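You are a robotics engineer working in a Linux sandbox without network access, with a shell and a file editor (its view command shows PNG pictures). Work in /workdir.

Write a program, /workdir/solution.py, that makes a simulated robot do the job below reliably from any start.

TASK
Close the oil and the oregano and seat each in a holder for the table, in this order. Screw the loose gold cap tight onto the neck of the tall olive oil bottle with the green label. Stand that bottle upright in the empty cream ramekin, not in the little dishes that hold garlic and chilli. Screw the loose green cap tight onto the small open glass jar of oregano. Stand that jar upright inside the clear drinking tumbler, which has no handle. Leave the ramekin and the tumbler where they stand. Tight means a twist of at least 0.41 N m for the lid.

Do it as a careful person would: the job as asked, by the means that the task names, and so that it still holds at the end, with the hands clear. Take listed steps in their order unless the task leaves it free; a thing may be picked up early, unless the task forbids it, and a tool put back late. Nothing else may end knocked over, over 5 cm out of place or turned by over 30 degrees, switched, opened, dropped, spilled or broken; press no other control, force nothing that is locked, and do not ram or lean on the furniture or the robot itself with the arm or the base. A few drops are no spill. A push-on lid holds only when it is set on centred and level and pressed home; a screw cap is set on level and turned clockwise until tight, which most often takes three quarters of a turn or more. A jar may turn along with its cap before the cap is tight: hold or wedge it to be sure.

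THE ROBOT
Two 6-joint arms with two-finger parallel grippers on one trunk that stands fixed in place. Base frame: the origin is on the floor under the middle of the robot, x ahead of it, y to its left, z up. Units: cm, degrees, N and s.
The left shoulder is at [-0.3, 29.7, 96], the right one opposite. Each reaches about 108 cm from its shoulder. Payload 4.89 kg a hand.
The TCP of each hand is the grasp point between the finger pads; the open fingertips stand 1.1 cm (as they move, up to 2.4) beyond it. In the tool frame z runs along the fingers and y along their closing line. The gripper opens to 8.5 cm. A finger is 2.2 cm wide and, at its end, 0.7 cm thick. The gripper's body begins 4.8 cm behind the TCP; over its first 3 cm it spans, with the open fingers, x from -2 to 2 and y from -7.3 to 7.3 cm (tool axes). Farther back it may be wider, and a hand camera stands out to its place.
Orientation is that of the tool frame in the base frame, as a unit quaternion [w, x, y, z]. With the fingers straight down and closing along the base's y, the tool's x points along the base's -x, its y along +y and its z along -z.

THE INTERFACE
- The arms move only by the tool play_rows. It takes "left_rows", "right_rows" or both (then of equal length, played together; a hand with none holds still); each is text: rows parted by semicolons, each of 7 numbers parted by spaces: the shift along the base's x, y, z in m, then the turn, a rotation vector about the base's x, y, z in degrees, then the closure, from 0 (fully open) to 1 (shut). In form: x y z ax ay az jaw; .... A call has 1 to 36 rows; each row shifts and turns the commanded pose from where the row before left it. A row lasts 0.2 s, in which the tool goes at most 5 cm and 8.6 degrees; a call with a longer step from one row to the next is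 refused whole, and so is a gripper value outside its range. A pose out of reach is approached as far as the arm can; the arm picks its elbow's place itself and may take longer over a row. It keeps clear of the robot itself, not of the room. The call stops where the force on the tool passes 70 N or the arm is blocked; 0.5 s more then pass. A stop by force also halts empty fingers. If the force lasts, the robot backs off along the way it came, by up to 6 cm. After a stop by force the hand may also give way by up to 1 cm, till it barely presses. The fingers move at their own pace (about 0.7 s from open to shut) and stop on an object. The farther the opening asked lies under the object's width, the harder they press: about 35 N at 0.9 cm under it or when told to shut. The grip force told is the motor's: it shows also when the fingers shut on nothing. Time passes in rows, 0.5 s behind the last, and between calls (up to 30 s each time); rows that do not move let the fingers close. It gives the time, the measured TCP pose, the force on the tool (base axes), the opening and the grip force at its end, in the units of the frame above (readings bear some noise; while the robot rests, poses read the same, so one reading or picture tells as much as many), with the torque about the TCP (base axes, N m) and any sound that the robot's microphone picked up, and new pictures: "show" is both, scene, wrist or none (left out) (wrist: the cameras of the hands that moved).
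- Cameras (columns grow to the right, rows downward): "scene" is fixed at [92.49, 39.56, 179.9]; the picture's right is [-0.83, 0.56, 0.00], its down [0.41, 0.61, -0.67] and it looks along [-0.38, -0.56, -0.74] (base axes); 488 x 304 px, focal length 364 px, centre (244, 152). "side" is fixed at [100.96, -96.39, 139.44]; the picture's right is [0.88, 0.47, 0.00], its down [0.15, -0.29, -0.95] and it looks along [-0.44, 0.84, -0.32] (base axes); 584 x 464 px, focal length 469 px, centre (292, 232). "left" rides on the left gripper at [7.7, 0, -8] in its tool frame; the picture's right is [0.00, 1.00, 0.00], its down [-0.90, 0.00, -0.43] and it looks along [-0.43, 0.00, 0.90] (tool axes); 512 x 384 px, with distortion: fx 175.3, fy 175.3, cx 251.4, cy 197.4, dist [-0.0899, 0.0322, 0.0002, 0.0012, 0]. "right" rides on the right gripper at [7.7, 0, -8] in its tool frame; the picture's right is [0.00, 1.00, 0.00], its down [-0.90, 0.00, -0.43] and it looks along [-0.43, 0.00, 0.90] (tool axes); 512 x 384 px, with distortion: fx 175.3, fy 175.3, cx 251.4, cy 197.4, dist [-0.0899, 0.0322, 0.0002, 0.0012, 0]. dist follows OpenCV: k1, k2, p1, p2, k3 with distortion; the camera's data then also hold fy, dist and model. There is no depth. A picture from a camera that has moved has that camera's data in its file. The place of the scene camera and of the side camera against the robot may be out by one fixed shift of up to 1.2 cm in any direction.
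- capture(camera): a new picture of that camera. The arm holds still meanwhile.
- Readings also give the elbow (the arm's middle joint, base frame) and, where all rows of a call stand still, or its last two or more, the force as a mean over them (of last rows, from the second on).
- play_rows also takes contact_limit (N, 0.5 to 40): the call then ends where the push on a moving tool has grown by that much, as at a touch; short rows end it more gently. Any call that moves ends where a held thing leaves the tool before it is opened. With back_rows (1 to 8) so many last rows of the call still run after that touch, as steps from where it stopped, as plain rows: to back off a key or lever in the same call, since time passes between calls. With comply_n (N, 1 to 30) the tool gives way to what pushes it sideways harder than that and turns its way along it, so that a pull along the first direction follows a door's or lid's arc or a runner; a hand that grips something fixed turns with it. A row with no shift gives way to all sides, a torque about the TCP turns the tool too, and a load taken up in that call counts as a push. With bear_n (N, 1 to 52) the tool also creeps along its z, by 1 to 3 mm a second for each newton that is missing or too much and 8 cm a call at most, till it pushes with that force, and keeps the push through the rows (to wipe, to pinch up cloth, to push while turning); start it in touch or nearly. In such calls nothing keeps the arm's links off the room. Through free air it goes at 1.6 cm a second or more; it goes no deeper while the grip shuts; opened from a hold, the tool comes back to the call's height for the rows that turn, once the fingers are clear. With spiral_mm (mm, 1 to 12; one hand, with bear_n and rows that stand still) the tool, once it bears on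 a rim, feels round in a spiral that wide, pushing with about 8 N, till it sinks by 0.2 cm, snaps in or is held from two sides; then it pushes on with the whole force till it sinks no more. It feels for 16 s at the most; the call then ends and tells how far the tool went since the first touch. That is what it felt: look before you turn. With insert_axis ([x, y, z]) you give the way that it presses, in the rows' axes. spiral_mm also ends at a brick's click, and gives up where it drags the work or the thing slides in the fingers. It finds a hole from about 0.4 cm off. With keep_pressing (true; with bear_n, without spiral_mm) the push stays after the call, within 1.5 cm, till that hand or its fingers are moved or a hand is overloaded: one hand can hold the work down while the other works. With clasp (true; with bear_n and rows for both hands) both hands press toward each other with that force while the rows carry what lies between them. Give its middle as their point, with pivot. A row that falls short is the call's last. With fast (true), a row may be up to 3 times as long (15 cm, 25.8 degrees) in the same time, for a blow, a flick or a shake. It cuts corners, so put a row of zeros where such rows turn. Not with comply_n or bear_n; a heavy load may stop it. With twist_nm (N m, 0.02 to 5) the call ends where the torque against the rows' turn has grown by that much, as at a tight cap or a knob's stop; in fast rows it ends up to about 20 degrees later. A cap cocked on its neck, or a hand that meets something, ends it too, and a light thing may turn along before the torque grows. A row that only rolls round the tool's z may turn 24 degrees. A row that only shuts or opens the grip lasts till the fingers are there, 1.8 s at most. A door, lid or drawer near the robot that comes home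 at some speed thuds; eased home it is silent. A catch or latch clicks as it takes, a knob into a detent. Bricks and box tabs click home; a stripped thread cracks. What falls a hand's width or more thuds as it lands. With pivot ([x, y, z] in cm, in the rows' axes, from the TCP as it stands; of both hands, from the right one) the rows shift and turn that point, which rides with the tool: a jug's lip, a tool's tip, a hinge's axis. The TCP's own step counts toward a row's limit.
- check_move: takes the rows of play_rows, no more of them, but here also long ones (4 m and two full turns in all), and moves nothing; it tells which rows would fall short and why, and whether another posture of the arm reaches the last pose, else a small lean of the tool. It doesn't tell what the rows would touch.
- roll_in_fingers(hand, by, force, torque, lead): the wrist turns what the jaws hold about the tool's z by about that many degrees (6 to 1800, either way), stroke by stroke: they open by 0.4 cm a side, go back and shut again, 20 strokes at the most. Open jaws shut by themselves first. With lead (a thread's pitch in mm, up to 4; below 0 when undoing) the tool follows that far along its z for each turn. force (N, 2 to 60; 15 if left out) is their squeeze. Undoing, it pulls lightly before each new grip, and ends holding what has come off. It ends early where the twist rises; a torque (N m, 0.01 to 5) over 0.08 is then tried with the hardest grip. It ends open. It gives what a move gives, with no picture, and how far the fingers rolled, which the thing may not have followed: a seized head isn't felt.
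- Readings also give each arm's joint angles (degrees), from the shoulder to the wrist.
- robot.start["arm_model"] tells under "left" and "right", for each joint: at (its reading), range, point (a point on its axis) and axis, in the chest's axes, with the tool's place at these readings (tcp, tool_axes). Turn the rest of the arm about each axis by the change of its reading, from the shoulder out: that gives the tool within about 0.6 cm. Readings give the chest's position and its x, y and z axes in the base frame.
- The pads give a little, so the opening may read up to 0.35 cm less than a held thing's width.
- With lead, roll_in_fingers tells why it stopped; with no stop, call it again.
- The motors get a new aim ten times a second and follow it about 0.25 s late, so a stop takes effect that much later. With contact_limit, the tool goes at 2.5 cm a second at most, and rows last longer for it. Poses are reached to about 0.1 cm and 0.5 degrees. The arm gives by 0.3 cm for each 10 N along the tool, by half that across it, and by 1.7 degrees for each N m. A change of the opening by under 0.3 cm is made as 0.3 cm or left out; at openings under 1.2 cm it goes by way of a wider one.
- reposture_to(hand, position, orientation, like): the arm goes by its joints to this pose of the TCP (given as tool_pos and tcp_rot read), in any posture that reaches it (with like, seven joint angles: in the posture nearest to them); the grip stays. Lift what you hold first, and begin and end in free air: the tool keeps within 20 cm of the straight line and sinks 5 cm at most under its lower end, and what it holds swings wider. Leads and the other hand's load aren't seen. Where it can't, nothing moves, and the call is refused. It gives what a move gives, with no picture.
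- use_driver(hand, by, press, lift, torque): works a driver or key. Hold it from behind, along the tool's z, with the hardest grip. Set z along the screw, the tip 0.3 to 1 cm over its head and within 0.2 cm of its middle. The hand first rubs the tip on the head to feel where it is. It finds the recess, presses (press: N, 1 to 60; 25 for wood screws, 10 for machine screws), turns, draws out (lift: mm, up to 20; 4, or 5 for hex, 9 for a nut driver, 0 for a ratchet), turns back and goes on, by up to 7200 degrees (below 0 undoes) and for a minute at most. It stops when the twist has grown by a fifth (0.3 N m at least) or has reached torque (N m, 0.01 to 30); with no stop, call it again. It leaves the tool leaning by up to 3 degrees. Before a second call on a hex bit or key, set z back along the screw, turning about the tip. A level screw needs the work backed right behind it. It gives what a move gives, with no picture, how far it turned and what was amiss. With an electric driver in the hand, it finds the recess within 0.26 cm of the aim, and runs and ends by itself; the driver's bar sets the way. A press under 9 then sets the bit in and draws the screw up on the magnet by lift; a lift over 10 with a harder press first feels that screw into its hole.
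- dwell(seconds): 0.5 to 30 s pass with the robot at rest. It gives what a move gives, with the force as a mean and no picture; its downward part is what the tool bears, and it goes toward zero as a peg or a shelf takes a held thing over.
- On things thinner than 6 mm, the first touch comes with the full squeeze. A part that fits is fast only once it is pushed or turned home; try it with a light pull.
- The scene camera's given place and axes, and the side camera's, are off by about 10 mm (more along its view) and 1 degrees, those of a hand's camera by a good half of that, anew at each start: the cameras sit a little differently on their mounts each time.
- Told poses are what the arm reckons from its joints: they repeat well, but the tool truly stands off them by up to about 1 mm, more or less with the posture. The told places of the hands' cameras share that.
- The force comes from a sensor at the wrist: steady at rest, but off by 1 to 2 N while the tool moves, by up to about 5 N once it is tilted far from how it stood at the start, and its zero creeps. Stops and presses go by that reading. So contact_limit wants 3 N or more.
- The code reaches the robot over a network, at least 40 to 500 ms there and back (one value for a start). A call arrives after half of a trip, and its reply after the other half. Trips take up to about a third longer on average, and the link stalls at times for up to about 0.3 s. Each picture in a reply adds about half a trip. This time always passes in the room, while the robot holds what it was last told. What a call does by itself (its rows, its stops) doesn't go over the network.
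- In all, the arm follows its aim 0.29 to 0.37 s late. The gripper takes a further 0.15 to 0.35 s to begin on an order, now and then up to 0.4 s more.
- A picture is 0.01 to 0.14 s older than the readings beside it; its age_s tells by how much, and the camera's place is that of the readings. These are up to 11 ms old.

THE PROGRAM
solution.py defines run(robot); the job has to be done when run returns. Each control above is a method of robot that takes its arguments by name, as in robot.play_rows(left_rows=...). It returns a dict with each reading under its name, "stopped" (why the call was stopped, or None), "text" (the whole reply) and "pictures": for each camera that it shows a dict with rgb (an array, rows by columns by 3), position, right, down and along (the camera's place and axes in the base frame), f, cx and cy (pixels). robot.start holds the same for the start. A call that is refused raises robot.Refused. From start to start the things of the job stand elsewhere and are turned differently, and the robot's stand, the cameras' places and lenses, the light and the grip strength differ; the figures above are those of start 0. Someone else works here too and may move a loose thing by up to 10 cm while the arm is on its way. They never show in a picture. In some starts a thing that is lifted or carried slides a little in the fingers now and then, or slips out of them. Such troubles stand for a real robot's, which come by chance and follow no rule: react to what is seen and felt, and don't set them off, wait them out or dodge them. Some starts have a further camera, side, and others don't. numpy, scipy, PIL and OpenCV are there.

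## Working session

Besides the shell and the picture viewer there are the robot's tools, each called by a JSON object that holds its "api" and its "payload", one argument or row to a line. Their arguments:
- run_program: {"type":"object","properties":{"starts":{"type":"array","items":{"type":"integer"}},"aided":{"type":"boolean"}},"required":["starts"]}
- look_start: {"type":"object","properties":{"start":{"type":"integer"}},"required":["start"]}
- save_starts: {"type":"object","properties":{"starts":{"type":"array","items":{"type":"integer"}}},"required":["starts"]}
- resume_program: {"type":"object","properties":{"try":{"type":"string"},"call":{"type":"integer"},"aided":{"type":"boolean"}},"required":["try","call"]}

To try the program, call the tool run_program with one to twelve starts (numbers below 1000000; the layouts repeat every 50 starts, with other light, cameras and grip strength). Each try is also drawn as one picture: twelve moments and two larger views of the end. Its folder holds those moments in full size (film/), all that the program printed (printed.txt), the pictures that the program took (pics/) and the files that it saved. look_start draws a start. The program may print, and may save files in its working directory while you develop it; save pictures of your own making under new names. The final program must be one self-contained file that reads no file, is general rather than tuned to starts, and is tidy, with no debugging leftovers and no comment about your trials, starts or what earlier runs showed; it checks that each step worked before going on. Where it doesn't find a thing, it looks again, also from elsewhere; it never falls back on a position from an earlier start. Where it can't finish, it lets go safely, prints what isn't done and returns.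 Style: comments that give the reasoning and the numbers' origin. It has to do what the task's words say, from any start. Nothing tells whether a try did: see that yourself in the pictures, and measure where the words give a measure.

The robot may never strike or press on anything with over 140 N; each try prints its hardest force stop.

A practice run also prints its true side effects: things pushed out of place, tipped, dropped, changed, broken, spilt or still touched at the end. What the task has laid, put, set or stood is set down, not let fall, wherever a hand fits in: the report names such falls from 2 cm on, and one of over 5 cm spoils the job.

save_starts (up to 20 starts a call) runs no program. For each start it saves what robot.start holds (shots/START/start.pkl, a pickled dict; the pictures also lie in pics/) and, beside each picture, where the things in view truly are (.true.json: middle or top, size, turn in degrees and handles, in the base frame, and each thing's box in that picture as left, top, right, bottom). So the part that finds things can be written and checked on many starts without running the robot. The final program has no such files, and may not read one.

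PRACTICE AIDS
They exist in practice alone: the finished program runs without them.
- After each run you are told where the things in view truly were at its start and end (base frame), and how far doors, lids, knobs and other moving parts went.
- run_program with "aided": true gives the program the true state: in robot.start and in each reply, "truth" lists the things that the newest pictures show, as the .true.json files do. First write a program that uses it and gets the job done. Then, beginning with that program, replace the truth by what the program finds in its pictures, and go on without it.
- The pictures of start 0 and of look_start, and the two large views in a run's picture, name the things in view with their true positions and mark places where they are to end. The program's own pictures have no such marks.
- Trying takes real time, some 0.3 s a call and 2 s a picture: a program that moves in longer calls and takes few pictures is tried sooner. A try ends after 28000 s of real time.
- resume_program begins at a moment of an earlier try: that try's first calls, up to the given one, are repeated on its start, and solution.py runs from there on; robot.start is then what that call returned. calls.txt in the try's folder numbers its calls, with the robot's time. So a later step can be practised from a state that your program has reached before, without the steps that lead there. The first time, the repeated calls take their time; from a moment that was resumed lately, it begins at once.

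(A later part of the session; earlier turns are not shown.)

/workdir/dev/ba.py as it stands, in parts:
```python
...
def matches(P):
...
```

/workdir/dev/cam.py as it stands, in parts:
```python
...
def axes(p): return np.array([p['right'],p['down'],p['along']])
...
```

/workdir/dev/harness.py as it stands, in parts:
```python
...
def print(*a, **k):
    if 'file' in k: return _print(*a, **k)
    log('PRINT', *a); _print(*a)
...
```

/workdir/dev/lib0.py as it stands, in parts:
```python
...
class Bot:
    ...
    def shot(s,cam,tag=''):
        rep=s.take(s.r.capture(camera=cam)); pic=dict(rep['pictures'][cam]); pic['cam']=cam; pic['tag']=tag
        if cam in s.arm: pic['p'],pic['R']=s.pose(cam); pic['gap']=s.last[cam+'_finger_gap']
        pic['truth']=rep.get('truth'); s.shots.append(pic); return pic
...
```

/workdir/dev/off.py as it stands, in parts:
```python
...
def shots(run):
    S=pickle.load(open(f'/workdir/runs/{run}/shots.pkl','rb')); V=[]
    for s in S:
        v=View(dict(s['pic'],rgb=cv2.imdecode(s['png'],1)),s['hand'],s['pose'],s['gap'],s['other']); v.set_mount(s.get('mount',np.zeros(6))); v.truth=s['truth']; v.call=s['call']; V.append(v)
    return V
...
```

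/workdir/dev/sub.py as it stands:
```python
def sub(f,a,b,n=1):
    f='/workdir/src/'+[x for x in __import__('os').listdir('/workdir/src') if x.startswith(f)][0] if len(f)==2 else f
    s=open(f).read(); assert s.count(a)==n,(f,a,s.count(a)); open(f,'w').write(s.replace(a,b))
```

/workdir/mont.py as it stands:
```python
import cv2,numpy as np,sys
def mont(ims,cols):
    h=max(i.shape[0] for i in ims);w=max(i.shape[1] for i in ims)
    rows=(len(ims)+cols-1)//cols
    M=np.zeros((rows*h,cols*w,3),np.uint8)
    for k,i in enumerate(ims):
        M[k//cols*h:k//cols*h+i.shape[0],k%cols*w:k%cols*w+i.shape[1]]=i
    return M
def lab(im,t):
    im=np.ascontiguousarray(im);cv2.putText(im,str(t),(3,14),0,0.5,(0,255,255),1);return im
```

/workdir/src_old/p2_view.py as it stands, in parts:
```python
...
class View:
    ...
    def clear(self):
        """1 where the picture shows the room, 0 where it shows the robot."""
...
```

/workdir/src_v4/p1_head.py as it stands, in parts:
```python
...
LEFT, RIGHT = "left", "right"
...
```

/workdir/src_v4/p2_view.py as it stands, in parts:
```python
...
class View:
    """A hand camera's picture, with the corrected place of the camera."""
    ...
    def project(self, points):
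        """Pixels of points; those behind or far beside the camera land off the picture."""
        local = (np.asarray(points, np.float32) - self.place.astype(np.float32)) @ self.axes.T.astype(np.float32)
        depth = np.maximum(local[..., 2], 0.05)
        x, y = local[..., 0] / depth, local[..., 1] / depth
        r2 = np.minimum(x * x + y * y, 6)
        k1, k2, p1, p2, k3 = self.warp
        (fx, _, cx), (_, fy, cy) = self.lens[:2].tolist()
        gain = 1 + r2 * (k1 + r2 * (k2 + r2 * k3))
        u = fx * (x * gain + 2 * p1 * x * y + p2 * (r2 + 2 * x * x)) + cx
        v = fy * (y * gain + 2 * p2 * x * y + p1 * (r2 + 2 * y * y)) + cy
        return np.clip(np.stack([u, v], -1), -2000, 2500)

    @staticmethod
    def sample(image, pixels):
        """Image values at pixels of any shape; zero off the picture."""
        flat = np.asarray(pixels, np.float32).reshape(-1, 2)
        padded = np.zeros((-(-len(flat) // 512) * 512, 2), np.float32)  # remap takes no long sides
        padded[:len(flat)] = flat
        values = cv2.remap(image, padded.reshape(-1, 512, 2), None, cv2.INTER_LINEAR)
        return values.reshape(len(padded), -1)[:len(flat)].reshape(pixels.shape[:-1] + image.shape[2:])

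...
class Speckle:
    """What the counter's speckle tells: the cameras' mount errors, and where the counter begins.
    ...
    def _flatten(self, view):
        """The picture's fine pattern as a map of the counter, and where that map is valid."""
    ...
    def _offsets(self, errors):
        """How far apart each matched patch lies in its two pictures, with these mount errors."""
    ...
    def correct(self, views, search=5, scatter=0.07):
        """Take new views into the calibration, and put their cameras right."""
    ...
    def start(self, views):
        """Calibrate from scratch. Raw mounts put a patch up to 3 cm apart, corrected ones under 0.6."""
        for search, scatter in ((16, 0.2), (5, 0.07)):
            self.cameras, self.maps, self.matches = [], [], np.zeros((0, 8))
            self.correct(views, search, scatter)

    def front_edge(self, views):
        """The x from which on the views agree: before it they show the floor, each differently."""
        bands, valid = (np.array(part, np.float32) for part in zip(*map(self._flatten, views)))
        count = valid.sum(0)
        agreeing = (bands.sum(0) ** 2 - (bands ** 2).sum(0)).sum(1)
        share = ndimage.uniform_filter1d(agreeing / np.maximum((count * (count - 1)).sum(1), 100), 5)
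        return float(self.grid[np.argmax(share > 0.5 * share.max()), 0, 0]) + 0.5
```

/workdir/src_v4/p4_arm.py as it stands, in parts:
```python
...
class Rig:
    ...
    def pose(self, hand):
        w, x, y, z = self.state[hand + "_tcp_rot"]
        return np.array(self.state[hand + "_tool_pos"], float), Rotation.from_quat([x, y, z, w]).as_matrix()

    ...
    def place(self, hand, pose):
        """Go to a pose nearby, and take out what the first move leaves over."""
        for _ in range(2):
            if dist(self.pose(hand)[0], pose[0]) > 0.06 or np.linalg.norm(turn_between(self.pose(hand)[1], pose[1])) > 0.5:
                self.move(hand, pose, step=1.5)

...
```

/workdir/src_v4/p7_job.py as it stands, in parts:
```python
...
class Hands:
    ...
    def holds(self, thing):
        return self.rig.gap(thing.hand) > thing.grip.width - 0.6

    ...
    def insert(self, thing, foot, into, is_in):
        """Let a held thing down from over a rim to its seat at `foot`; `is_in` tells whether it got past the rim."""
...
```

View /workdir/runs/026_start202/film.png

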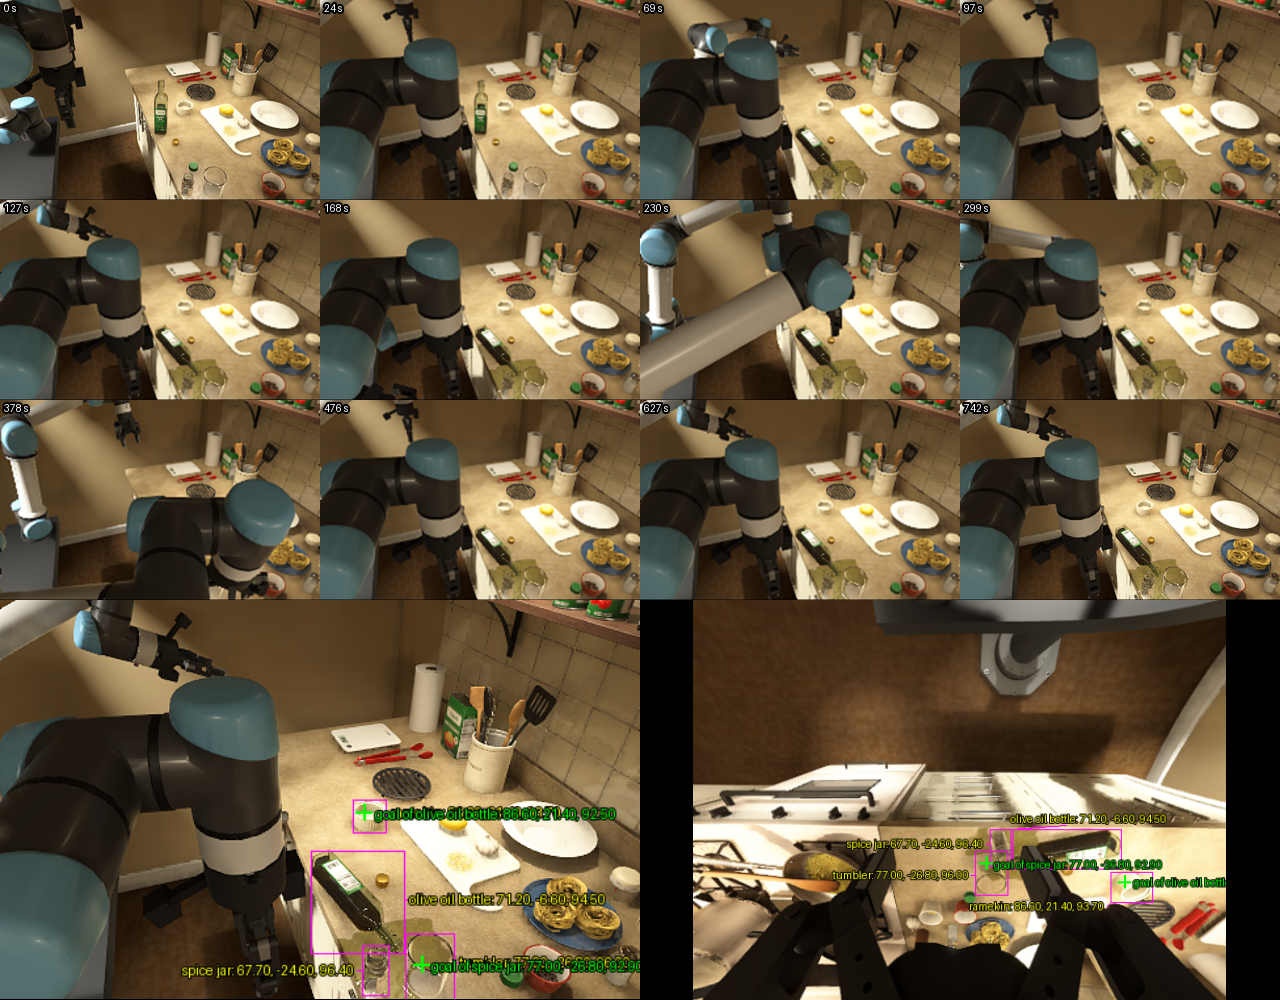

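```bash
cd /workdir; cat dev/off.py; ls dev; cat > dev/t20.py <<'EOF'
import sys, pickle
sys.path.insert(0, '/workdir/dev')
exec(''.join(open(f).read() for f in sorted(__import__('glob').glob('/workdir/src/p*.py'))))
np.set_printoptions(precision=2, suppress=True, linewidth=200)
def load(run, ks):
    S = pickle.load(open(f'/workdir/runs/{run}/shots.pkl', 'rb')); out = []
    for k in ks:
        s = S[k]; pic = dict(s['pic'], rgb=cv2.imdecode(s['png'], 1)); v = View(pic, s['hand'], s['pose'], s['gap'], s['other']); v.shot = s; out.append(v)
    return out
if __name__ == '__main__':
    views = load(sys.argv[1], range(12))
    sp = Speckle()
    for search, scatter in ((16, 0.2), (5, 0.07)):
        sp.cameras, sp.maps, sp.matches = [], [], np.zeros((0, 8))
        sp.correct(views, search, scatter)
        e = np.r_[sp.error[LEFT], sp.error[RIGHT], 0]
        print(search, len(sp.matches), e, np.percentile(np.abs(sp._offsets(e)), [50, 80, 95]) if len(sp.matches) else None)
    print('edge', sp.front_edge(views))
    cv2.imwrite('/workdir/v/a.png', np.vstack([np.hstack([v.rgb[..., ::-1] for v in views[i:i + 3]]) for i in (0, 3)]))
EOF
python3 dev/t20.py 026_start201;python3 dev/t20.py 026_start203; python3 dev/t20.py 026_start202
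```

```text
import sys,pickle,glob,json,time,os
sys.path.insert(0,'/workdir')
from mont import *
for f in sorted(glob.glob('/workdir/src/p*.py')): exec(compile(open(f).read(),f,'exec'))
np.set_printoptions(precision=2,suppress=True,linewidth=170)
RUNS=sorted(glob.glob('/workdir/runs/00[89]_start*'),key=lambda r:int(r.split('start')[1]))
NAMES={'olive oil bottle':'bottle','ramekin':'ramekin','spice jar':'jar','tumbler':'tumbler'}
def truth(s):
    T={}
    for f in glob.glob(f'/workdir/shots/{s%50}/pics/*.true.json'):
        for t in json.load(open(f))['things']:
            if t['name'] in NAMES: T[NAMES[t['name']]]=np.array(t['centre'][:2]+[t['yaw']])
    return T
def load(run):
    S=[s for s in pickle.load(open(run+'/shots.pkl','rb')) if s['cam'] in (LEFT,RIGHT)]
    V=[View(s,s['cam'],(s['p'],s['R']),s['gap'],np.zeros((0,4))) for s in S]
    if os.path.exists(run+'/mount.pkl'):
        err=pickle.load(open(run+'/mount.pkl','rb'))
        for v in V: v.set_mount(err[v.hand])
    for v,s in zip(V,S): v.truth=s['truth']
    return V
def shots(run):
    S=pickle.load(open(f'/workdir/runs/{run}/shots.pkl','rb')); V=[]
    for s in S:
        v=View(dict(s['pic'],rgb=cv2.imdecode(s['png'],1)),s['hand'],s['pose'],s['gap'],s['other']); v.set_mount(s.get('mount',np.zeros(6))); v.truth=s['truth']; v.call=s['call']; V.append(v)
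    return V
def bgr(v): return np.ascontiguousarray(v.rgb[...,::-1])
def overlay(v,shape,pose,zoom=4,size=100,centre=None,gain=1.0):
    pts,_=shape.outline(((v.place-pose[0])@pose[1])[None]); px=v.project(pts[0]@pose[1].T+pose[0])
    c=(px.min(0)+px.max(0))/2 if centre is None else np.array(centre,float)
    M=np.array([[zoom,0,(size/2-c[0])*zoom],[0,zoom,(size/2-c[1])*zoom]])
    im=cv2.warpAffine((255*(bgr(v)/255.)**gain).astype(np.uint8),M,(int(size*zoom),int(size*zoom)),flags=cv2.INTER_CUBIC)
    for p in px@M[:,:2].T+M[:,2]: cv2.circle(im,tuple(np.round(p*16).astype(int)),24,(255,0,255),-1,16,4)
    return im
def tpose(v,name,h=None):
    t=v.truth[name]; return np.array(t['centre'][:2]+[t['foot_top_z'][0]]), turn(UP*t['yaw'])
a1.py
a2.py
a3.py
a4.py
a5.py
ba.py
cal.py
cal1.py
cal2.py
cam.py
e1.py
e2.py
e3.py
e4.py
e5.py
e6.py
elev.py
exp1.py
exp2.py
exp3.py
exp4.py
exp5.py
exp6.py
exp7.py
exp_head.py
fake.py
fing.py
harness.py
lay.py
learn.py
lib0.py
off.py
sub.py
sum.sh
t1.py
t10.py
t11.py
t12.py
t13.py
t14.py
t15.py
t16.py
t16b.py
t17.py
t18.py
t2.py
t3.py
t4.py
t5.py
t6.py
t7.py
t8.py
t9.py
u1.py
u2.py
u3.py
u4.py
u5.py
u6.py
16 835 [ 0.32 -0.6   1.17 -0.19  0.42  0.22  0.64 -0.41  0.3   0.43 -0.34  0.14  0.  ] [0.03 0.06 0.13]
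5 966 [ 0.32 -0.58  1.19 -0.17  0.43  0.19  0.64 -0.41  0.27  0.41 -0.35  0.13  0.  ] [0.03 0.06 0.14]
edge 54.90000000000012
16 519 [-0.04  0.3   0.89  0.42  1.16  0.23  0.02  0.95  1.5   0.2  -0.39  0.25  0.  ] [0.02 0.04 0.09]
5 756 [-0.03  0.32  0.91  0.44  1.15  0.22  0.03  0.94  1.51  0.19 -0.41  0.25  0.  ] [0.02 0.05 0.11]
edge 59.70000000000019
16 441 [ 0.62  0.12 -0.06  0.05 -0.15  0.    0.05 -0.41 -0.52  0.05 -0.82 -0.1   0.  ] [0.04 0.09 0.58]
5 358 [ 0.72  0.13  0.    0.05 -0.26 -0.04  0.05 -0.37 -0.54  0.06 -0.81 -0.1   0.  ] [0.03 0.08 0.43]
edge 74.3000000000004
```

View /workdir/v/a.png

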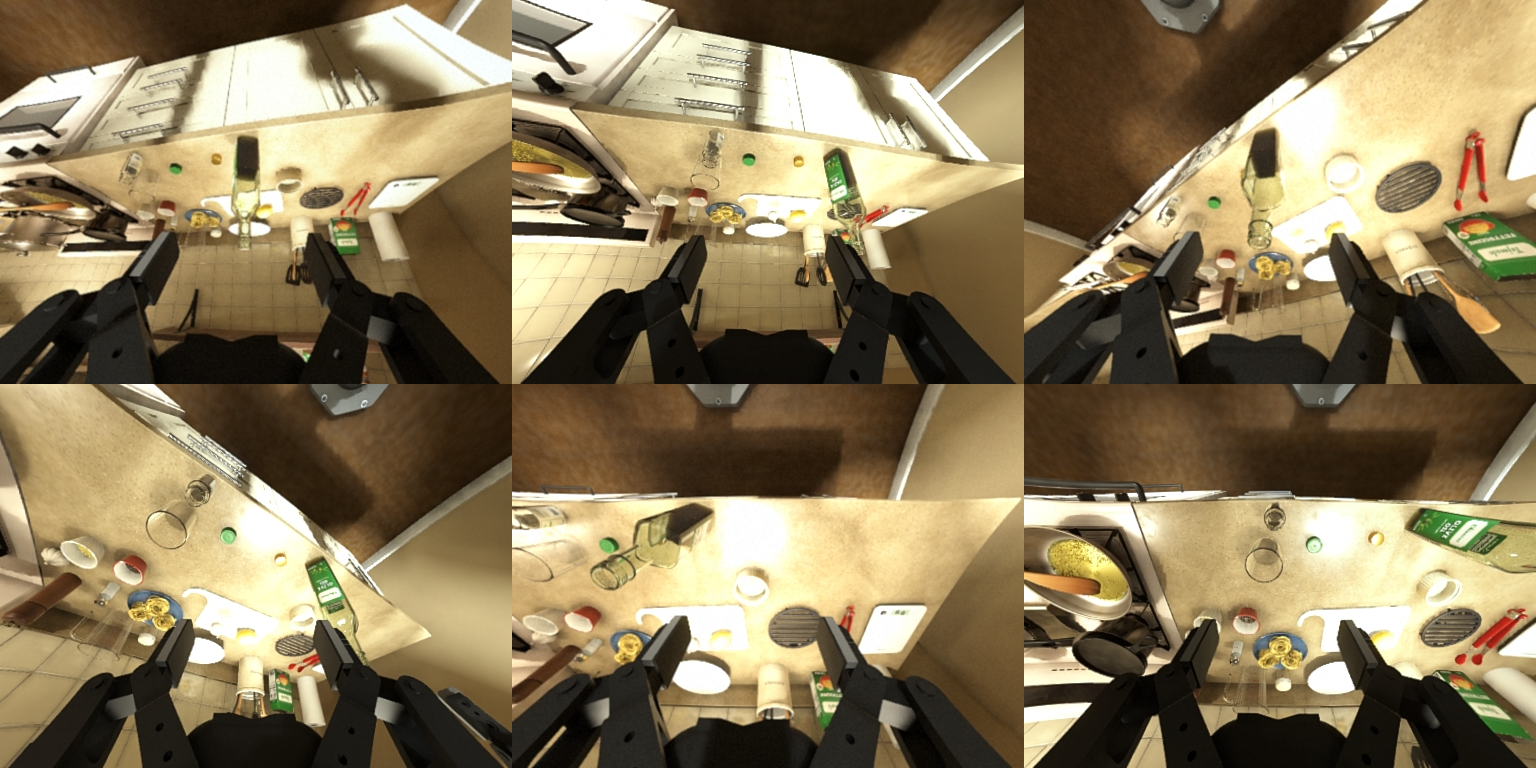

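```bash
cd /workdir; cat > dev/t21.py <<'EOF'
exec(open('/workdir/dev/t20.py').read().split("if __name__")[0])
run = sys.argv[1]
S = pickle.load(open(f'/workdir/runs/{run}/shots.pkl', 'rb'))
for k in (0, 1, 26, 27, 60, 61, 100, 101, len(S)-2, len(S)-1):
    if k < len(S): print(k, S[k]['hand'], S[k]['call'], S[k]['mount'])
views = load(run, range(12))
def report(sp):
    e = np.r_[sp.error[LEFT], sp.error[RIGHT], 0]; off = np.linalg.norm(sp._offsets(e).reshape(-1, 2), axis=1)
    kind = (sp.matches[:, 0] % 2 + sp.matches[:, 1] % 2).astype(int)
    print('  ', e[:12], [(n, int((kind == i).sum()), int((off[kind == i] < 0.15).sum())) for i, n in enumerate(('LL', 'LR', 'RR'))])
for plan in (((16, 0.2), (5, 0.07)), ((16, 0.2), (16, 0.2), (5, 0.07), (5, 0.07)), ((24, 0.2), (5, 0.07)), ((24, 0.6), (10, 0.2), (5, 0.07))):
    sp = Speckle(); print(plan)
    for search, scatter in plan:
        sp.cameras, sp.maps, sp.matches = [], [], np.zeros((0, 8))
        sp.correct(views, search, scatter); report(sp)
    print('  edge', sp.front_edge(views))
EOF
python3 dev/t21.py 026_start202
```

```text
0 left 2 [ 0.72  0.13  0.    0.05 -0.26 -0.04]
1 right 3 [ 0.05 -0.37 -0.54  0.06 -0.81 -0.1 ]
26 left 52 [ 0.73  0.13 -0.03  0.08 -0.27  0.03]
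27 right 53 [ 0.08 -0.34 -0.49  0.14 -0.83 -0.15]
60 left 118 [ 0.65  0.14 -0.12  0.03 -0.21  0.07]
61 right 119 [ 0.09 -0.37 -0.64  0.   -0.86 -0.15]
100 left 196 [ 0.69  0.05 -0.07 -0.03 -0.21 -0.09]
101 right 197 [ 0.03 -0.36 -0.53  0.1  -0.77 -0.19]
206 left 400 [ 0.68 -0.02  0.07  0.02 -0.17 -0.01]
207 left 402 [ 0.68 -0.02  0.07  0.03 -0.17 -0.01]
((16, 0.2), (5, 0.07))
   [ 0.62  0.12 -0.06  0.05 -0.15  0.    0.05 -0.41 -0.52  0.05 -0.82 -0.1 ] [('LL', 153, 128), ('LR', 4, 4), ('RR', 284, 231)]
   [ 0.72  0.13  0.    0.05 -0.26 -0.04  0.05 -0.37 -0.54  0.06 -0.81 -0.1 ] [('LL', 57, 50), ('LR', 0, 0), ('RR', 301, 237)]
  edge 74.3000000000004
((16, 0.2), (16, 0.2), (5, 0.07), (5, 0.07))
   [ 0.62  0.12 -0.06  0.05 -0.15  0.    0.05 -0.41 -0.52  0.05 -0.82 -0.1 ] [('LL', 153, 128), ('LR', 4, 4), ('RR', 284, 231)]
   [ 0.79  0.13 -0.01  0.03 -0.34 -0.06  0.05 -0.4  -0.56  0.03 -0.82 -0.1 ] [('LL', 58, 52), ('LR', 2, 2), ('RR', 288, 235)]
   [ 0.57  0.21 -0.02  0.13  0.01 -0.29  0.05 -0.36 -0.56  0.05 -0.82 -0.1 ] [('LL', 52, 46), ('LR', 0, 0), ('RR', 300, 239)]
   [ 0.67  0.07 -0.1  -0.04 -0.19 -0.01  0.05 -0.38 -0.53  0.07 -0.81 -0.11] [('LL', 128, 118), ('LR', 1, 0), ('RR', 302, 237)]
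  edge 74.3000000000004
((24, 0.2), (5, 0.07))
   [ 0.68  0.1  -0.11  0.   -0.2  -0.01  0.02 -0.4  -0.53  0.04 -0.77 -0.11] [('LL', 131, 116), ('LR', 0, 0), ('RR', 279, 223)]
   [ 0.71  0.12 -0.01  0.04 -0.24 -0.04  0.04 -0.37 -0.54  0.07 -0.81 -0.1 ] [('LL', 58, 50), ('LR', 0, 0), ('RR', 302, 237)]
  edge 74.3000000000004
((24, 0.6), (10, 0.2), (5, 0.07))
   [ 0.56  0.12 -0.11  0.05 -0.07  0.01  0.06 -0.46 -0.52  0.01 -0.8  -0.11] [('LL', 131, 112), ('LR', 0, 0), ('RR', 279, 221)]
   [ 0.74  0.11 -0.04  0.   -0.27 -0.06  0.06 -0.38 -0.55  0.05 -0.83 -0.1 ] [('LL', 53, 44), ('LR', 0, 0), ('RR', 288, 227)]
   [ 0.65  0.14 -0.01  0.06 -0.12 -0.19  0.05 -0.37 -0.55  0.06 -0.82 -0.1 ] [('LL', 56, 46), ('LR', 0, 0), ('RR', 301, 238)]
  edge 74.3000000000004
```

```bash
cd /workdir; cat > dev/t22.py <<'EOF'
exec(open('/workdir/dev/t20.py').read().split("if __name__")[0])
run = sys.argv[1]
views = load(run, range(12)); sp = Speckle(); sp.start(views)
for v in views[:2]: print(v.hand, v.lens[:2], v.warp, 'grain', v.grain, {k: x for k, x in v.shot['pic'].items() if k not in ('position','right','down','along')})
ims = []
for k in (2, 4, 5, 3):
    band, valid = sp._flatten(views[k]); raw = views[k].sample(views[k].grey, views[k].project(sp.grid))
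    ims.append(np.hstack([np.clip(raw * 255, 0, 255), np.clip(128 + 60 * band, 0, 255)])[40:260])
cv2.imwrite('/workdir/v/a.png', np.vstack(ims).astype(np.uint8))
EOF
python3 dev/t22.py 026_start202
```

```text
left [[175.3   0.  250.9]
 [  0.  175.3 196.9]] [-0.0899, 0.0322, 0.0002, 0.0012, 0.0] grain 3.183229637215845e-05 {'f': 175.3, 'cx': 251.4, 'cy': 197.4, 'fy': 175.3, 'dist': array([-0.09,  0.03,  0.  ,  0.  ,  0.  ]), 'model': 'radial', 'age_s': 0.033}
right [[175.3   0.  250.9]
 [  0.  175.3 196.9]] [-0.0899, 0.0322, 0.0002, 0.0012, 0.0] grain 2.7725980544346385e-05 {'f': 175.3, 'cx': 251.4, 'cy': 197.4, 'fy': 175.3, 'dist': array([-0.09,  0.03,  0.  ,  0.  ,  0.  ]), 'model': 'radial', 'age_s': 0.049}
```

View /workdir/v/a.png

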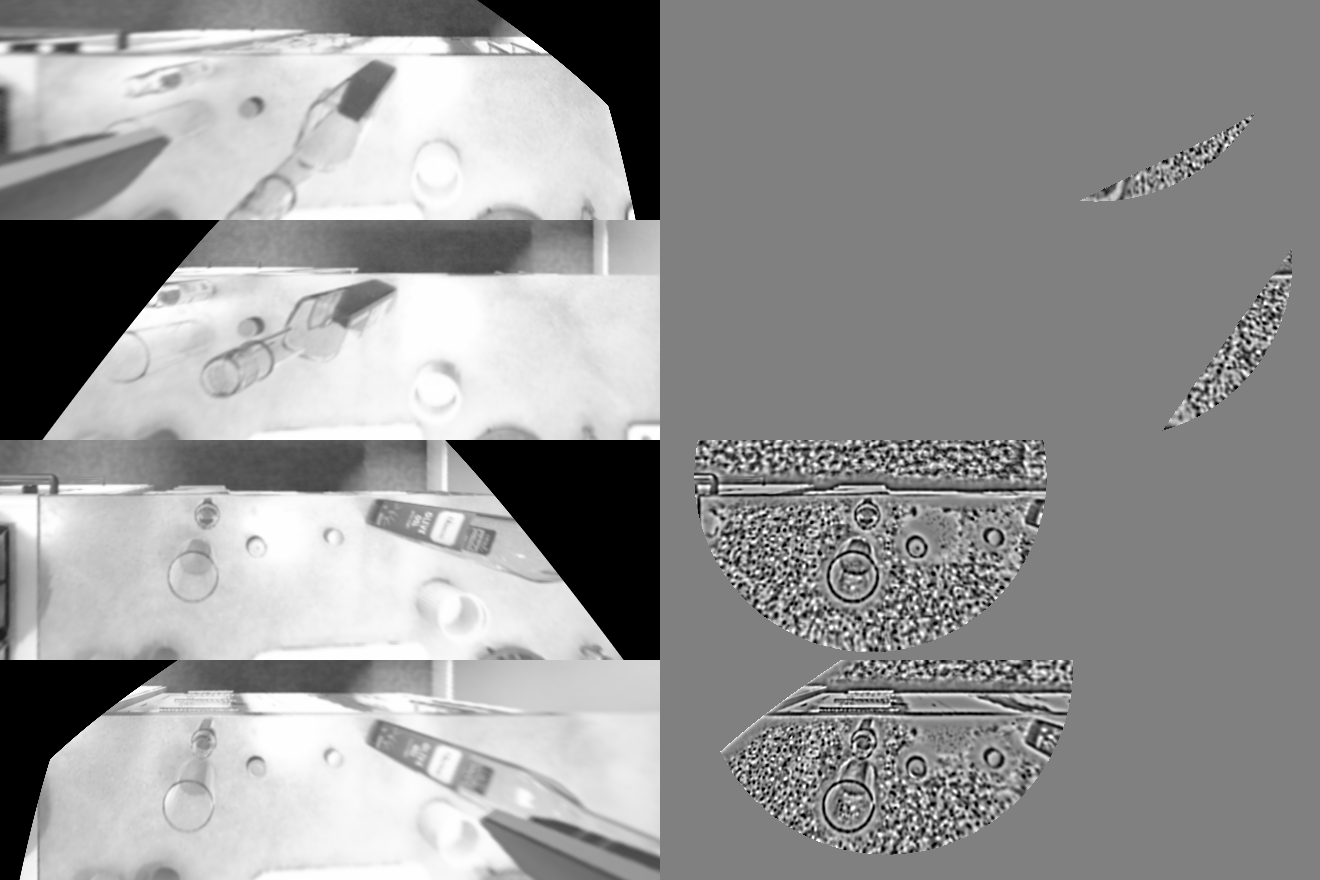

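```bash
cd /workdir; cat > dev/t23.py <<'EOF'
exec(open('/workdir/dev/t20.py').read().split("if __name__")[0])
run = sys.argv[1]
views = load(run, range(12))
for v in views:
    d = (v.other_arm[:, :3] - v.place) @ v.axes[2]
    print(v.hand, v.pose[0], 'gap', v.gap, 'clear', round(v.clear.mean(), 2), 'other tcp~', v.other_arm[10, :3], 'nan', np.isnan(v.other_arm).any(), 'min dist', np.linalg.norm(v.other_arm[:, :3] - v.place, axis=1).min().round(1))
v = views[4]
print(v.other_arm[15:])
ims = [np.where(v.clear[..., None] > 0, v.rgb[..., ::-1], v.rgb[..., ::-1] // 2 + np.array([0, 0, 100], np.uint8)) for v in views[:6]]
cv2.imwrite('/workdir/v/a.png', cv2.resize(np.vstack([np.hstack(ims[:3]), np.hstack(ims[3:])]), None, fx=0.6, fy=0.6))
EOF
python3 dev/t23.py 026_start202
```

```text
left [ 46.04  14.97 126.04] gap 8.5 clear 0.72 other tcp~ [ 42.   -15.64 131.78] nan False min dist 27.8
right [ 45.98 -14.97 126.  ] gap 8.5 clear 0.72 other tcp~ [ 42.11  15.72 131.81] nan False min dist 27.8
left [ 63.98  15.07 125.97] gap 8.5 clear 0.22 other tcp~ [ 62.38 -16.08 132.8 ] nan False min dist 31.9
right [ 63.95 -15.05 125.95] gap 8.5 clear 0.71 other tcp~ [ 62.51  16.11 132.7 ] nan False min dist 31.9
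left [ 70.    24.02 126.03] gap 8.5 clear 0.72 other tcp~ [ 69.43 -24.01 132.94] nan False min dist 43.4
right [ 70.06 -24.   126.03] gap 8.5 clear 0.72 other tcp~ [ 69.37  24.02 132.96] nan False min dist 43.4
left [ 65.95  31.99 124.97] gap 8.5 clear 0.72 other tcp~ [ 65.39 -31.27 131.98] nan False min dist 50.3
right [ 65.98 -31.95 125.06] gap 8.5 clear 0.72 other tcp~ [ 65.33  31.17 131.91] nan False min dist 50.0
left [ 64.03  45.04 124.99] gap 8.5 clear 0.72 other tcp~ [ 63.07 -46.62 131.74] nan False min dist 95.1
right [ 64.   -44.99 125.02] gap 8.5 clear 0.7 other tcp~ [ 63.12  46.56 131.74] nan False min dist 94.9
left [ 47.    45.04 122.93] gap 8.5 clear 0.72 other tcp~ [ 42.62 -44.23 128.34] nan False min dist 74.5
right [ 47.03 -44.99 122.95] gap 8.5 clear 0.72 other tcp~ [ 42.57  44.24 128.35] nan False min dist 74.3
[[ 68.82 -24.02 139.91   4.3 ]
 [ 68.47 -24.02 143.89   4.3 ]
 [ 68.12 -24.03 147.88   4.3 ]
 [ 67.77 -24.03 151.86   4.3 ]
 [  4.98 -28.24  96.     6.5 ]
 [  9.1  -27.94 105.79   6.5 ]
 [ 13.22 -27.64 115.58   6.5 ]
 [ 17.35 -27.34 125.37   6.5 ]
 [ 21.47 -27.03 135.15   6.5 ]
 [ 22.42 -40.1  135.15   5.5 ]
 [ 27.64 -39.72 137.16   5.5 ]
 [ 32.85 -39.34 139.17   5.5 ]
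 [ 38.06 -38.96 141.17   5.5 ]
 [ 43.28 -38.57 143.18   5.5 ]
 [ 48.49 -38.19 145.19   5.5 ]
 [ 53.7  -37.81 147.19   5.5 ]
 [ 58.92 -37.43 149.2    5.5 ]
 [ 58.92 -37.43 149.2    5.  ]
 [ 58.45 -31.1  149.2    5.  ]
 [ 57.99 -24.76 149.2    5.  ]
 [ 57.99 -24.76 149.2    4.5 ]
 [ 62.96 -24.4  149.63   4.5 ]
 [ 67.92 -24.03 150.07   4.5 ]]
```

View /workdir/v/a.png

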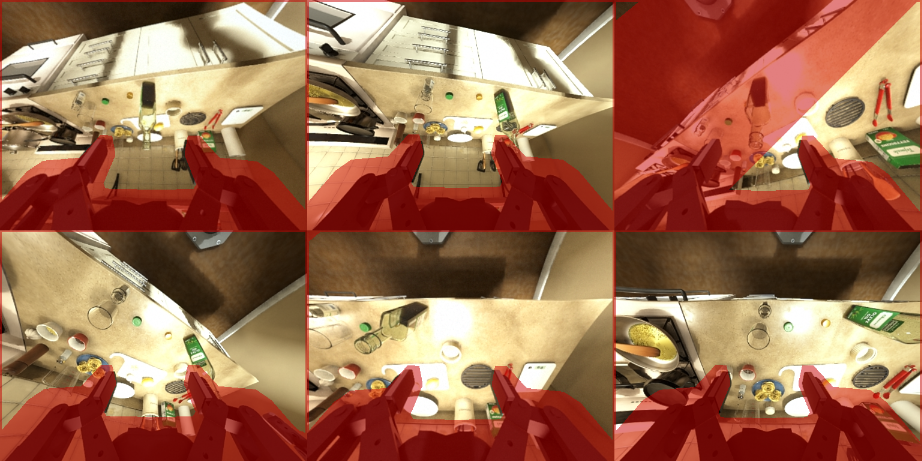

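```bash
cd /workdir; cat > /tmp/e.py <<'EOF'
exec(open('/workdir/dev/sub.py').read())
sub('p2', '''        """Pixels of points; those behind or far beside the camera land off the picture."""
        local = (np.asarray(points, np.float32) - self.place.astype(np.float32)) @ self.axes.T.astype(np.float32)
        depth = np.maximum(local[..., 2], 0.05)
        x, y = local[..., 0] / depth, local[..., 1] / depth
        r2 = np.minimum(x * x + y * y, 6)
''', '''        """The pixels of points."""
        local = (np.asarray(points, np.float32) - self.place.astype(np.float32)) @ self.axes.T.astype(np.float32)
        x, y, depth = np.moveaxis(local, -1, 0)
        # The picture's corners are 61 degrees off its axis. What lies beyond 68 is drawn in to
        # that angle: still off the picture, but where the lens formula holds.
        depth = np.maximum(depth, 0.4 * np.sqrt(x * x + y * y) + 1e-3)
        x, y = x / depth, y / depth
        r2 = x * x + y * y
''')
sub('p2', "        return np.clip(np.stack([u, v], -1), -2000, 2500)\n", "        return np.stack([u, v], -1)\n")
EOF
python3 /tmp/e.py; python3 dev/t21.py 026_start202 | tail -19 | head -5
cat > dev/t24.py <<'EOF'
exec(open('/workdir/dev/t20.py').read().split("if __name__")[0])
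import glob, os, multiprocessing as mp
cv2.setNumThreads(1)
def one(run):
    views = load(run, range(12)); sp = Speckle(); sp.start(views)
    e = np.r_[sp.error[LEFT], sp.error[RIGHT], 0]; off = np.linalg.norm(sp._offsets(e).reshape(-1, 2), axis=1)
    kind = (sp.matches[:, 0] % 2 + sp.matches[:, 1] % 2).astype(int)
    bands, valid = (np.array(part, np.float32) for part in zip(*map(sp._flatten, views)))
    count = valid.sum(0); agreeing = (bands.sum(0) ** 2 - (bands ** 2).sum(0)).sum(1)
    share = ndimage.uniform_filter1d(agreeing / np.maximum((count * (count - 1)).sum(1), 100), 5)
    flats = [(v.sample(v.grey, v.project(sp.grid)).astype(np.float16), (v.sample(v.clear, v.project(sp.grid)) > 0.99)) for v in views]
    pickle.dump(dict(error=sp.error, share=share), open(f'/workdir/runs/{run}/cal2.pkl', 'wb'))
    return run, [int((off[kind == i] < 0.15).sum()) for i in range(3)], round(sp.front_edge(views), 1), round(float(share.max()), 2), min(v.clear.mean() for v in views)
runs = [os.path.basename(r) for r in sorted(glob.glob('/workdir/runs/0*_start*')) if int(os.path.basename(r)[:3]) >= 19 and os.path.exists(r + '/shots.pkl') and int(os.path.basename(r)[:3]) not in (20, 21)]
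runs.sort(key=lambda r: int(r.split('start')[1]) % 50)
with mp.Pool(2) as p:
    for r in p.imap(one, runs): print(int(r[0].split('start')[1]) % 50, r[0][:3], *r[1:4], f'{r[4]:.2f}', end=' | ')
EOF
time python3 dev/t24.py; echo; for n in bottle tumbler ramekin "green cap" "gold cap" jar; do echo $n; grep -h "candidates $n survey" runs/0{19,22,23,24,25,26}_*/log.txt | sed "s/.*survey //" | awk '{print $1}' | sort -n | head -14 | tr '\n' ' '; echo; done
```

```text
((16, 0.2), (5, 0.07))
   [ 0.65  0.13 -0.04  0.08 -0.18  0.01  0.05 -0.41 -0.51  0.06 -0.82 -0.1 ] [('LL', 234, 197), ('LR', 6, 5), ('RR', 284, 230)]
   [ 0.67  0.12 -0.08  0.03 -0.21  0.02  0.05 -0.38 -0.51  0.08 -0.82 -0.11] [('LL', 217, 194), ('LR', 7, 1), ('RR', 301, 236)]
  edge 65.50000000000027
((16, 0.2), (16, 0.2), (5, 0.07), (5, 0.07))
0 024 [473, 18, 485] 54.9 1.56 0.67 | 0 026 [499, 88, 579] 54.7 1.51 0.69 | 1 026 [617, 114, 493] 54.9 1.56 0.74 | 2 024 [210, 2, 206] 65.3 0.63 0.67 | 2 026 [194, 1, 236] 65.5 0.75 0.71 | 3 026 [454, 63, 445] 59.9 1.31 0.69 | 4 024 [366, 28, 296] 59.7 1.2 0.68 | 4 026 [356, 49, 364] 60.1 1.1 0.70 | 5 019 [465, 161, 555] 54.9 1.49 0.69 | 5 026 [520, 121, 462] 54.9 1.55 0.72 | 6 024 [323, 6, 373] 59.9 1.21 0.71 | 6 025 [334, 3, 358] 59.9 1.21 0.71 | 6 026 [206, 16, 304] 59.7 1.25 0.70 | 7 026 [295, 78, 466] 59.9 1.15 0.72 | 8 024 [442, 85, 359] 59.9 1.14 0.72 | 8 026 [342, 58, 334] 59.7 1.21 0.70 | 9 026 [484, 91, 489] 54.7 1.49 0.71 | 10 026 [543, 100, 510] 54.9 1.48 0.70 | 11 024 [276, 76, 468] 59.7 1.23 0.69 | 11 025 [253, 76, 450] 59.7 1.21 0.69 | 11 026 [234, 92, 427] 59.7 1.07 0.71 | 12 025 [257, 17, 274] 65.3 0.77 0.71 | 13 019 [194, 37, 380] 59.7 1.01 0.71 | 13 025 [214, 32, 298] 59.9 1.09 0.70 | 14 019 [285, 47, 458] 59.9 1.18 0.67 | 14 025 [274, 36, 365] 59.7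 1.09 0.68 | 15 019 [324, 67, 452] 59.7 1.17 0.74 | 15 025 [236, 9, 322] 59.7 1.09 0.69 | 16 019 [468, 25, 509] 54.9 1.44 0.69 | 17 019 [501, 51, 519] 54.9 1.39 0.69 | 17 022 [491, 48, 516] 54.9 1.38 0.69 | 18 022 [180, 25, 384] 59.7 1.03 0.72 | 19 022 [243, 37, 341] 59.7 1.22 0.70 | 20 022 [332, 32, 314] 59.7 1.08 0.68 | 21 019 [208, 1, 278] 65.3 0.56 0.69 | 22 022 [247, 31, 323] 59.7 1.02 0.69 | 23 022 [371, 9, 382] 59.7 1.26 0.66 | 24 019 [242, 15, 344] 65.5 0.78 0.75 | 25 022 [404, 40, 451] 59.9 1.06 0.71 | 26 023 [531, 89, 490] 54.9 1.39 0.71 | 27 023 [295, 39, 381] 59.7 0.98 0.69 | 28 023 [338, 54, 358] 60.1 1.01 0.69 | 29 023 [304, 43, 394] 59.9 1.19 0.71 | 30 019 [379, 52, 402] 59.7 1.27 0.67 | 31 023 [76, 5, 199] 65.5 0.71 0.68 | 32 019 [359, 42, 249] 59.9 1.21 0.71 | 32 022 [377, 35, 256] 59.9 1.22 0.72 | 33 023 [407, 2, 547] 54.7 1.4 0.73 | 34 023 [253, 61, 430] 59.7 1.23 0.68 | 35 023 [470, 83, 528] 54.9 1.28 0.68 | 36 023 [425, 37, 338] 59.7 1.04 0.72 | 37 023 [326, 64, 432] 59.7 1.11 0.70 | 38 023 [366, 55, 337] 59.9 1.21 0.67 | 39 023 [242, 3, 171] 65.3 0.59 0.71 | 
bottle
0.23 0.24 0.25 0.26 0.26 0.27 0.63 0.63 0.65 0.66 0.66 0.66 0.66 0.67 
tumbler
0.52 0.53 0.55 0.56 0.57 0.58 0.59 0.60 0.60 0.62 0.62 0.62 0.63 0.63 
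ramekin
0.42 0.58 0.59 0.60 0.61 0.61 0.62 0.63 0.64 0.65 0.66 0.68 0.68 0.69 
green cap
0.26 0.28 0.29 0.32 0.36 0.36 0.39 0.40 0.47 0.49 0.68 0.69 0.70 0.70 
gold cap
0.25 0.27 0.37 0.54 0.55 0.60 0.63 0.66 0.67 0.67 0.67 0.68 0.68 0.68 
jar
0.16 0.26 0.26 0.27 0.27 0.28 0.31 0.32 0.32 0.35 0.36 0.36 0.37 0.37 
real	1m1.677s
user	1m58.947s
sys	0m1.963s
```

```bash
cd /workdir; cat > dev/t25.py <<'EOF'
import pickle, glob, numpy as np, cv2
im = np.full((500, 1320, 3), 255, np.uint8); x = 46 + 0.2 * np.arange(330); lo, hi = [], []
for f in glob.glob('/workdir/runs/*/cal2.pkl'):
    s = pickle.load(open(f, 'rb'))['share']; s = s / s.max(); e = x[np.argmax(s > 0.5)]
    c = (255, 0, 0) if e < 57 else (0, 150, 0) if e < 62 else (0, 0, 255)
    cv2.polylines(im, [np.c_[np.arange(330) * 4, 420 - 400 * s].astype(np.int32)], False, c, 1, 16)
    lo.append(s[x < e - 1.2].max()); hi.append(s[(x > e) & (x < e + 2)].max())
for t in (0, 0.25, 0.5): cv2.line(im, (0, int(420 - 400 * t)), (1320, int(420 - 400 * t)), (0, 0, 0))
cv2.imwrite('/workdir/v/a.png', im); print(np.sort(lo)[-8:].round(2), np.sort(hi)[:8].round(2))
EOF
python3 dev/t25.py; grep -H "candidates .* cap survey 0.[234]" runs/0{19,22,23,24,25,26}_*/log.txt | cut -c6-170
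```

```text
[0.09 0.15 0.21 0.22 0.22 0.24 0.25 0.35] [0.54 0.71 0.73 0.76 0.94 0.97 1.   1.  ]
019_start17/log.txt: 505.4     candidates green cap survey 0.29 0.36 [ 80.3 -31.4] | 0.13 0.34 [ 81.1 -23.8] err [-0.95 -0.8  -1.3 ] tilt 0.0/90 (old)
019_start17/log.txt: 616.8     candidates green cap survey 0.32 0.32 [ 80.5 -31.5] | 0.13 0.32 [ 81.2 -23.9] err [-0.73 -0.88 -1.3 ] tilt 0.0/90 (old)
019_start17/log.txt: 728.9     candidates green cap survey 0.36 0.36 [ 80.4 -31.5] | 0.13 0.34 [ 81.2 -23.9] err [-0.81 -0.9  -1.3 ] tilt 0.0/90 (old)
019_start17/log.txt: 846.7     candidates green cap survey 0.28 0.35 [ 80.3 -31.6] | 0.14 0.35 [ 81.4 -23.7] err [-0.87 -0.96 -1.3 ] tilt 0.0/90 (old)
022_start19/log.txt:  29.7     candidates green cap survey 0.39 0.72 [69.9 -5. ] | 0.19 0.59 [67.8 10. ] err [-0.11 -0.02  0.  ] tilt 0.0/0 (old)
022_start20/log.txt:  26.9     candidates green cap survey 0.47 0.67 [69.9 -5.1] | 0.30 0.70 [67.9  9.9] err [-0.13 -0.06  0.  ] tilt 0.0/0 (old)
023_start34/log.txt:  28.2     candidates green cap survey 0.36 0.72 [ 70.  -10.1] | 0.25 0.65 [67.9  4.8] err [-0.05 -0.06  0.  ] tilt 0.0/0 (old)
023_start38/log.txt:  23.6     candidates green cap survey 0.49 0.73 [ 70.1 -10.1] | 0.25 0.65 [68.   4.9] err [ 0.05 -0.1   0.  ] tilt 0.0/0 (old)
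024_start52/log.txt:  28.3     candidates gold cap survey 0.37 0.68 [72.8 -0.2] | 0.31 0.31 [ 95.6 -32.9] err [-0.17 -0.16  0.  ] tilt 0.0/0 (old)
025_start63/log.txt:  28.7     candidates green cap survey 0.40 0.69 [70.  -4.9] | 0.30 0.70 [68. 10.] err [0.03 0.1  0.  ] tilt 0.0/0 (old)
026_start202/log.txt:  28.7     candidates gold cap survey 0.25 0.25 [ 99.5 -10.9] | 0.18 0.18 [95.  51.3] err [ 26.51 -10.86   0.  ] tilt 0.0/0 (old)
026_start202/log.txt: 389.4     candidates green cap survey 0.26 0.64 [80.3 -1.1] | 0.03 0.25 [96.6 60.9] err [-12.73  30.28   0.  ] tilt 0.0/0 (old)
026_start202/log.txt: 389.4     candidates gold cap survey 0.27 0.27 [ 99.5 -10.8] | 0.10 0.23 [69.8  6.3] err [19.17 -9.64  0.  ] tilt 0.0/0 (old)
```

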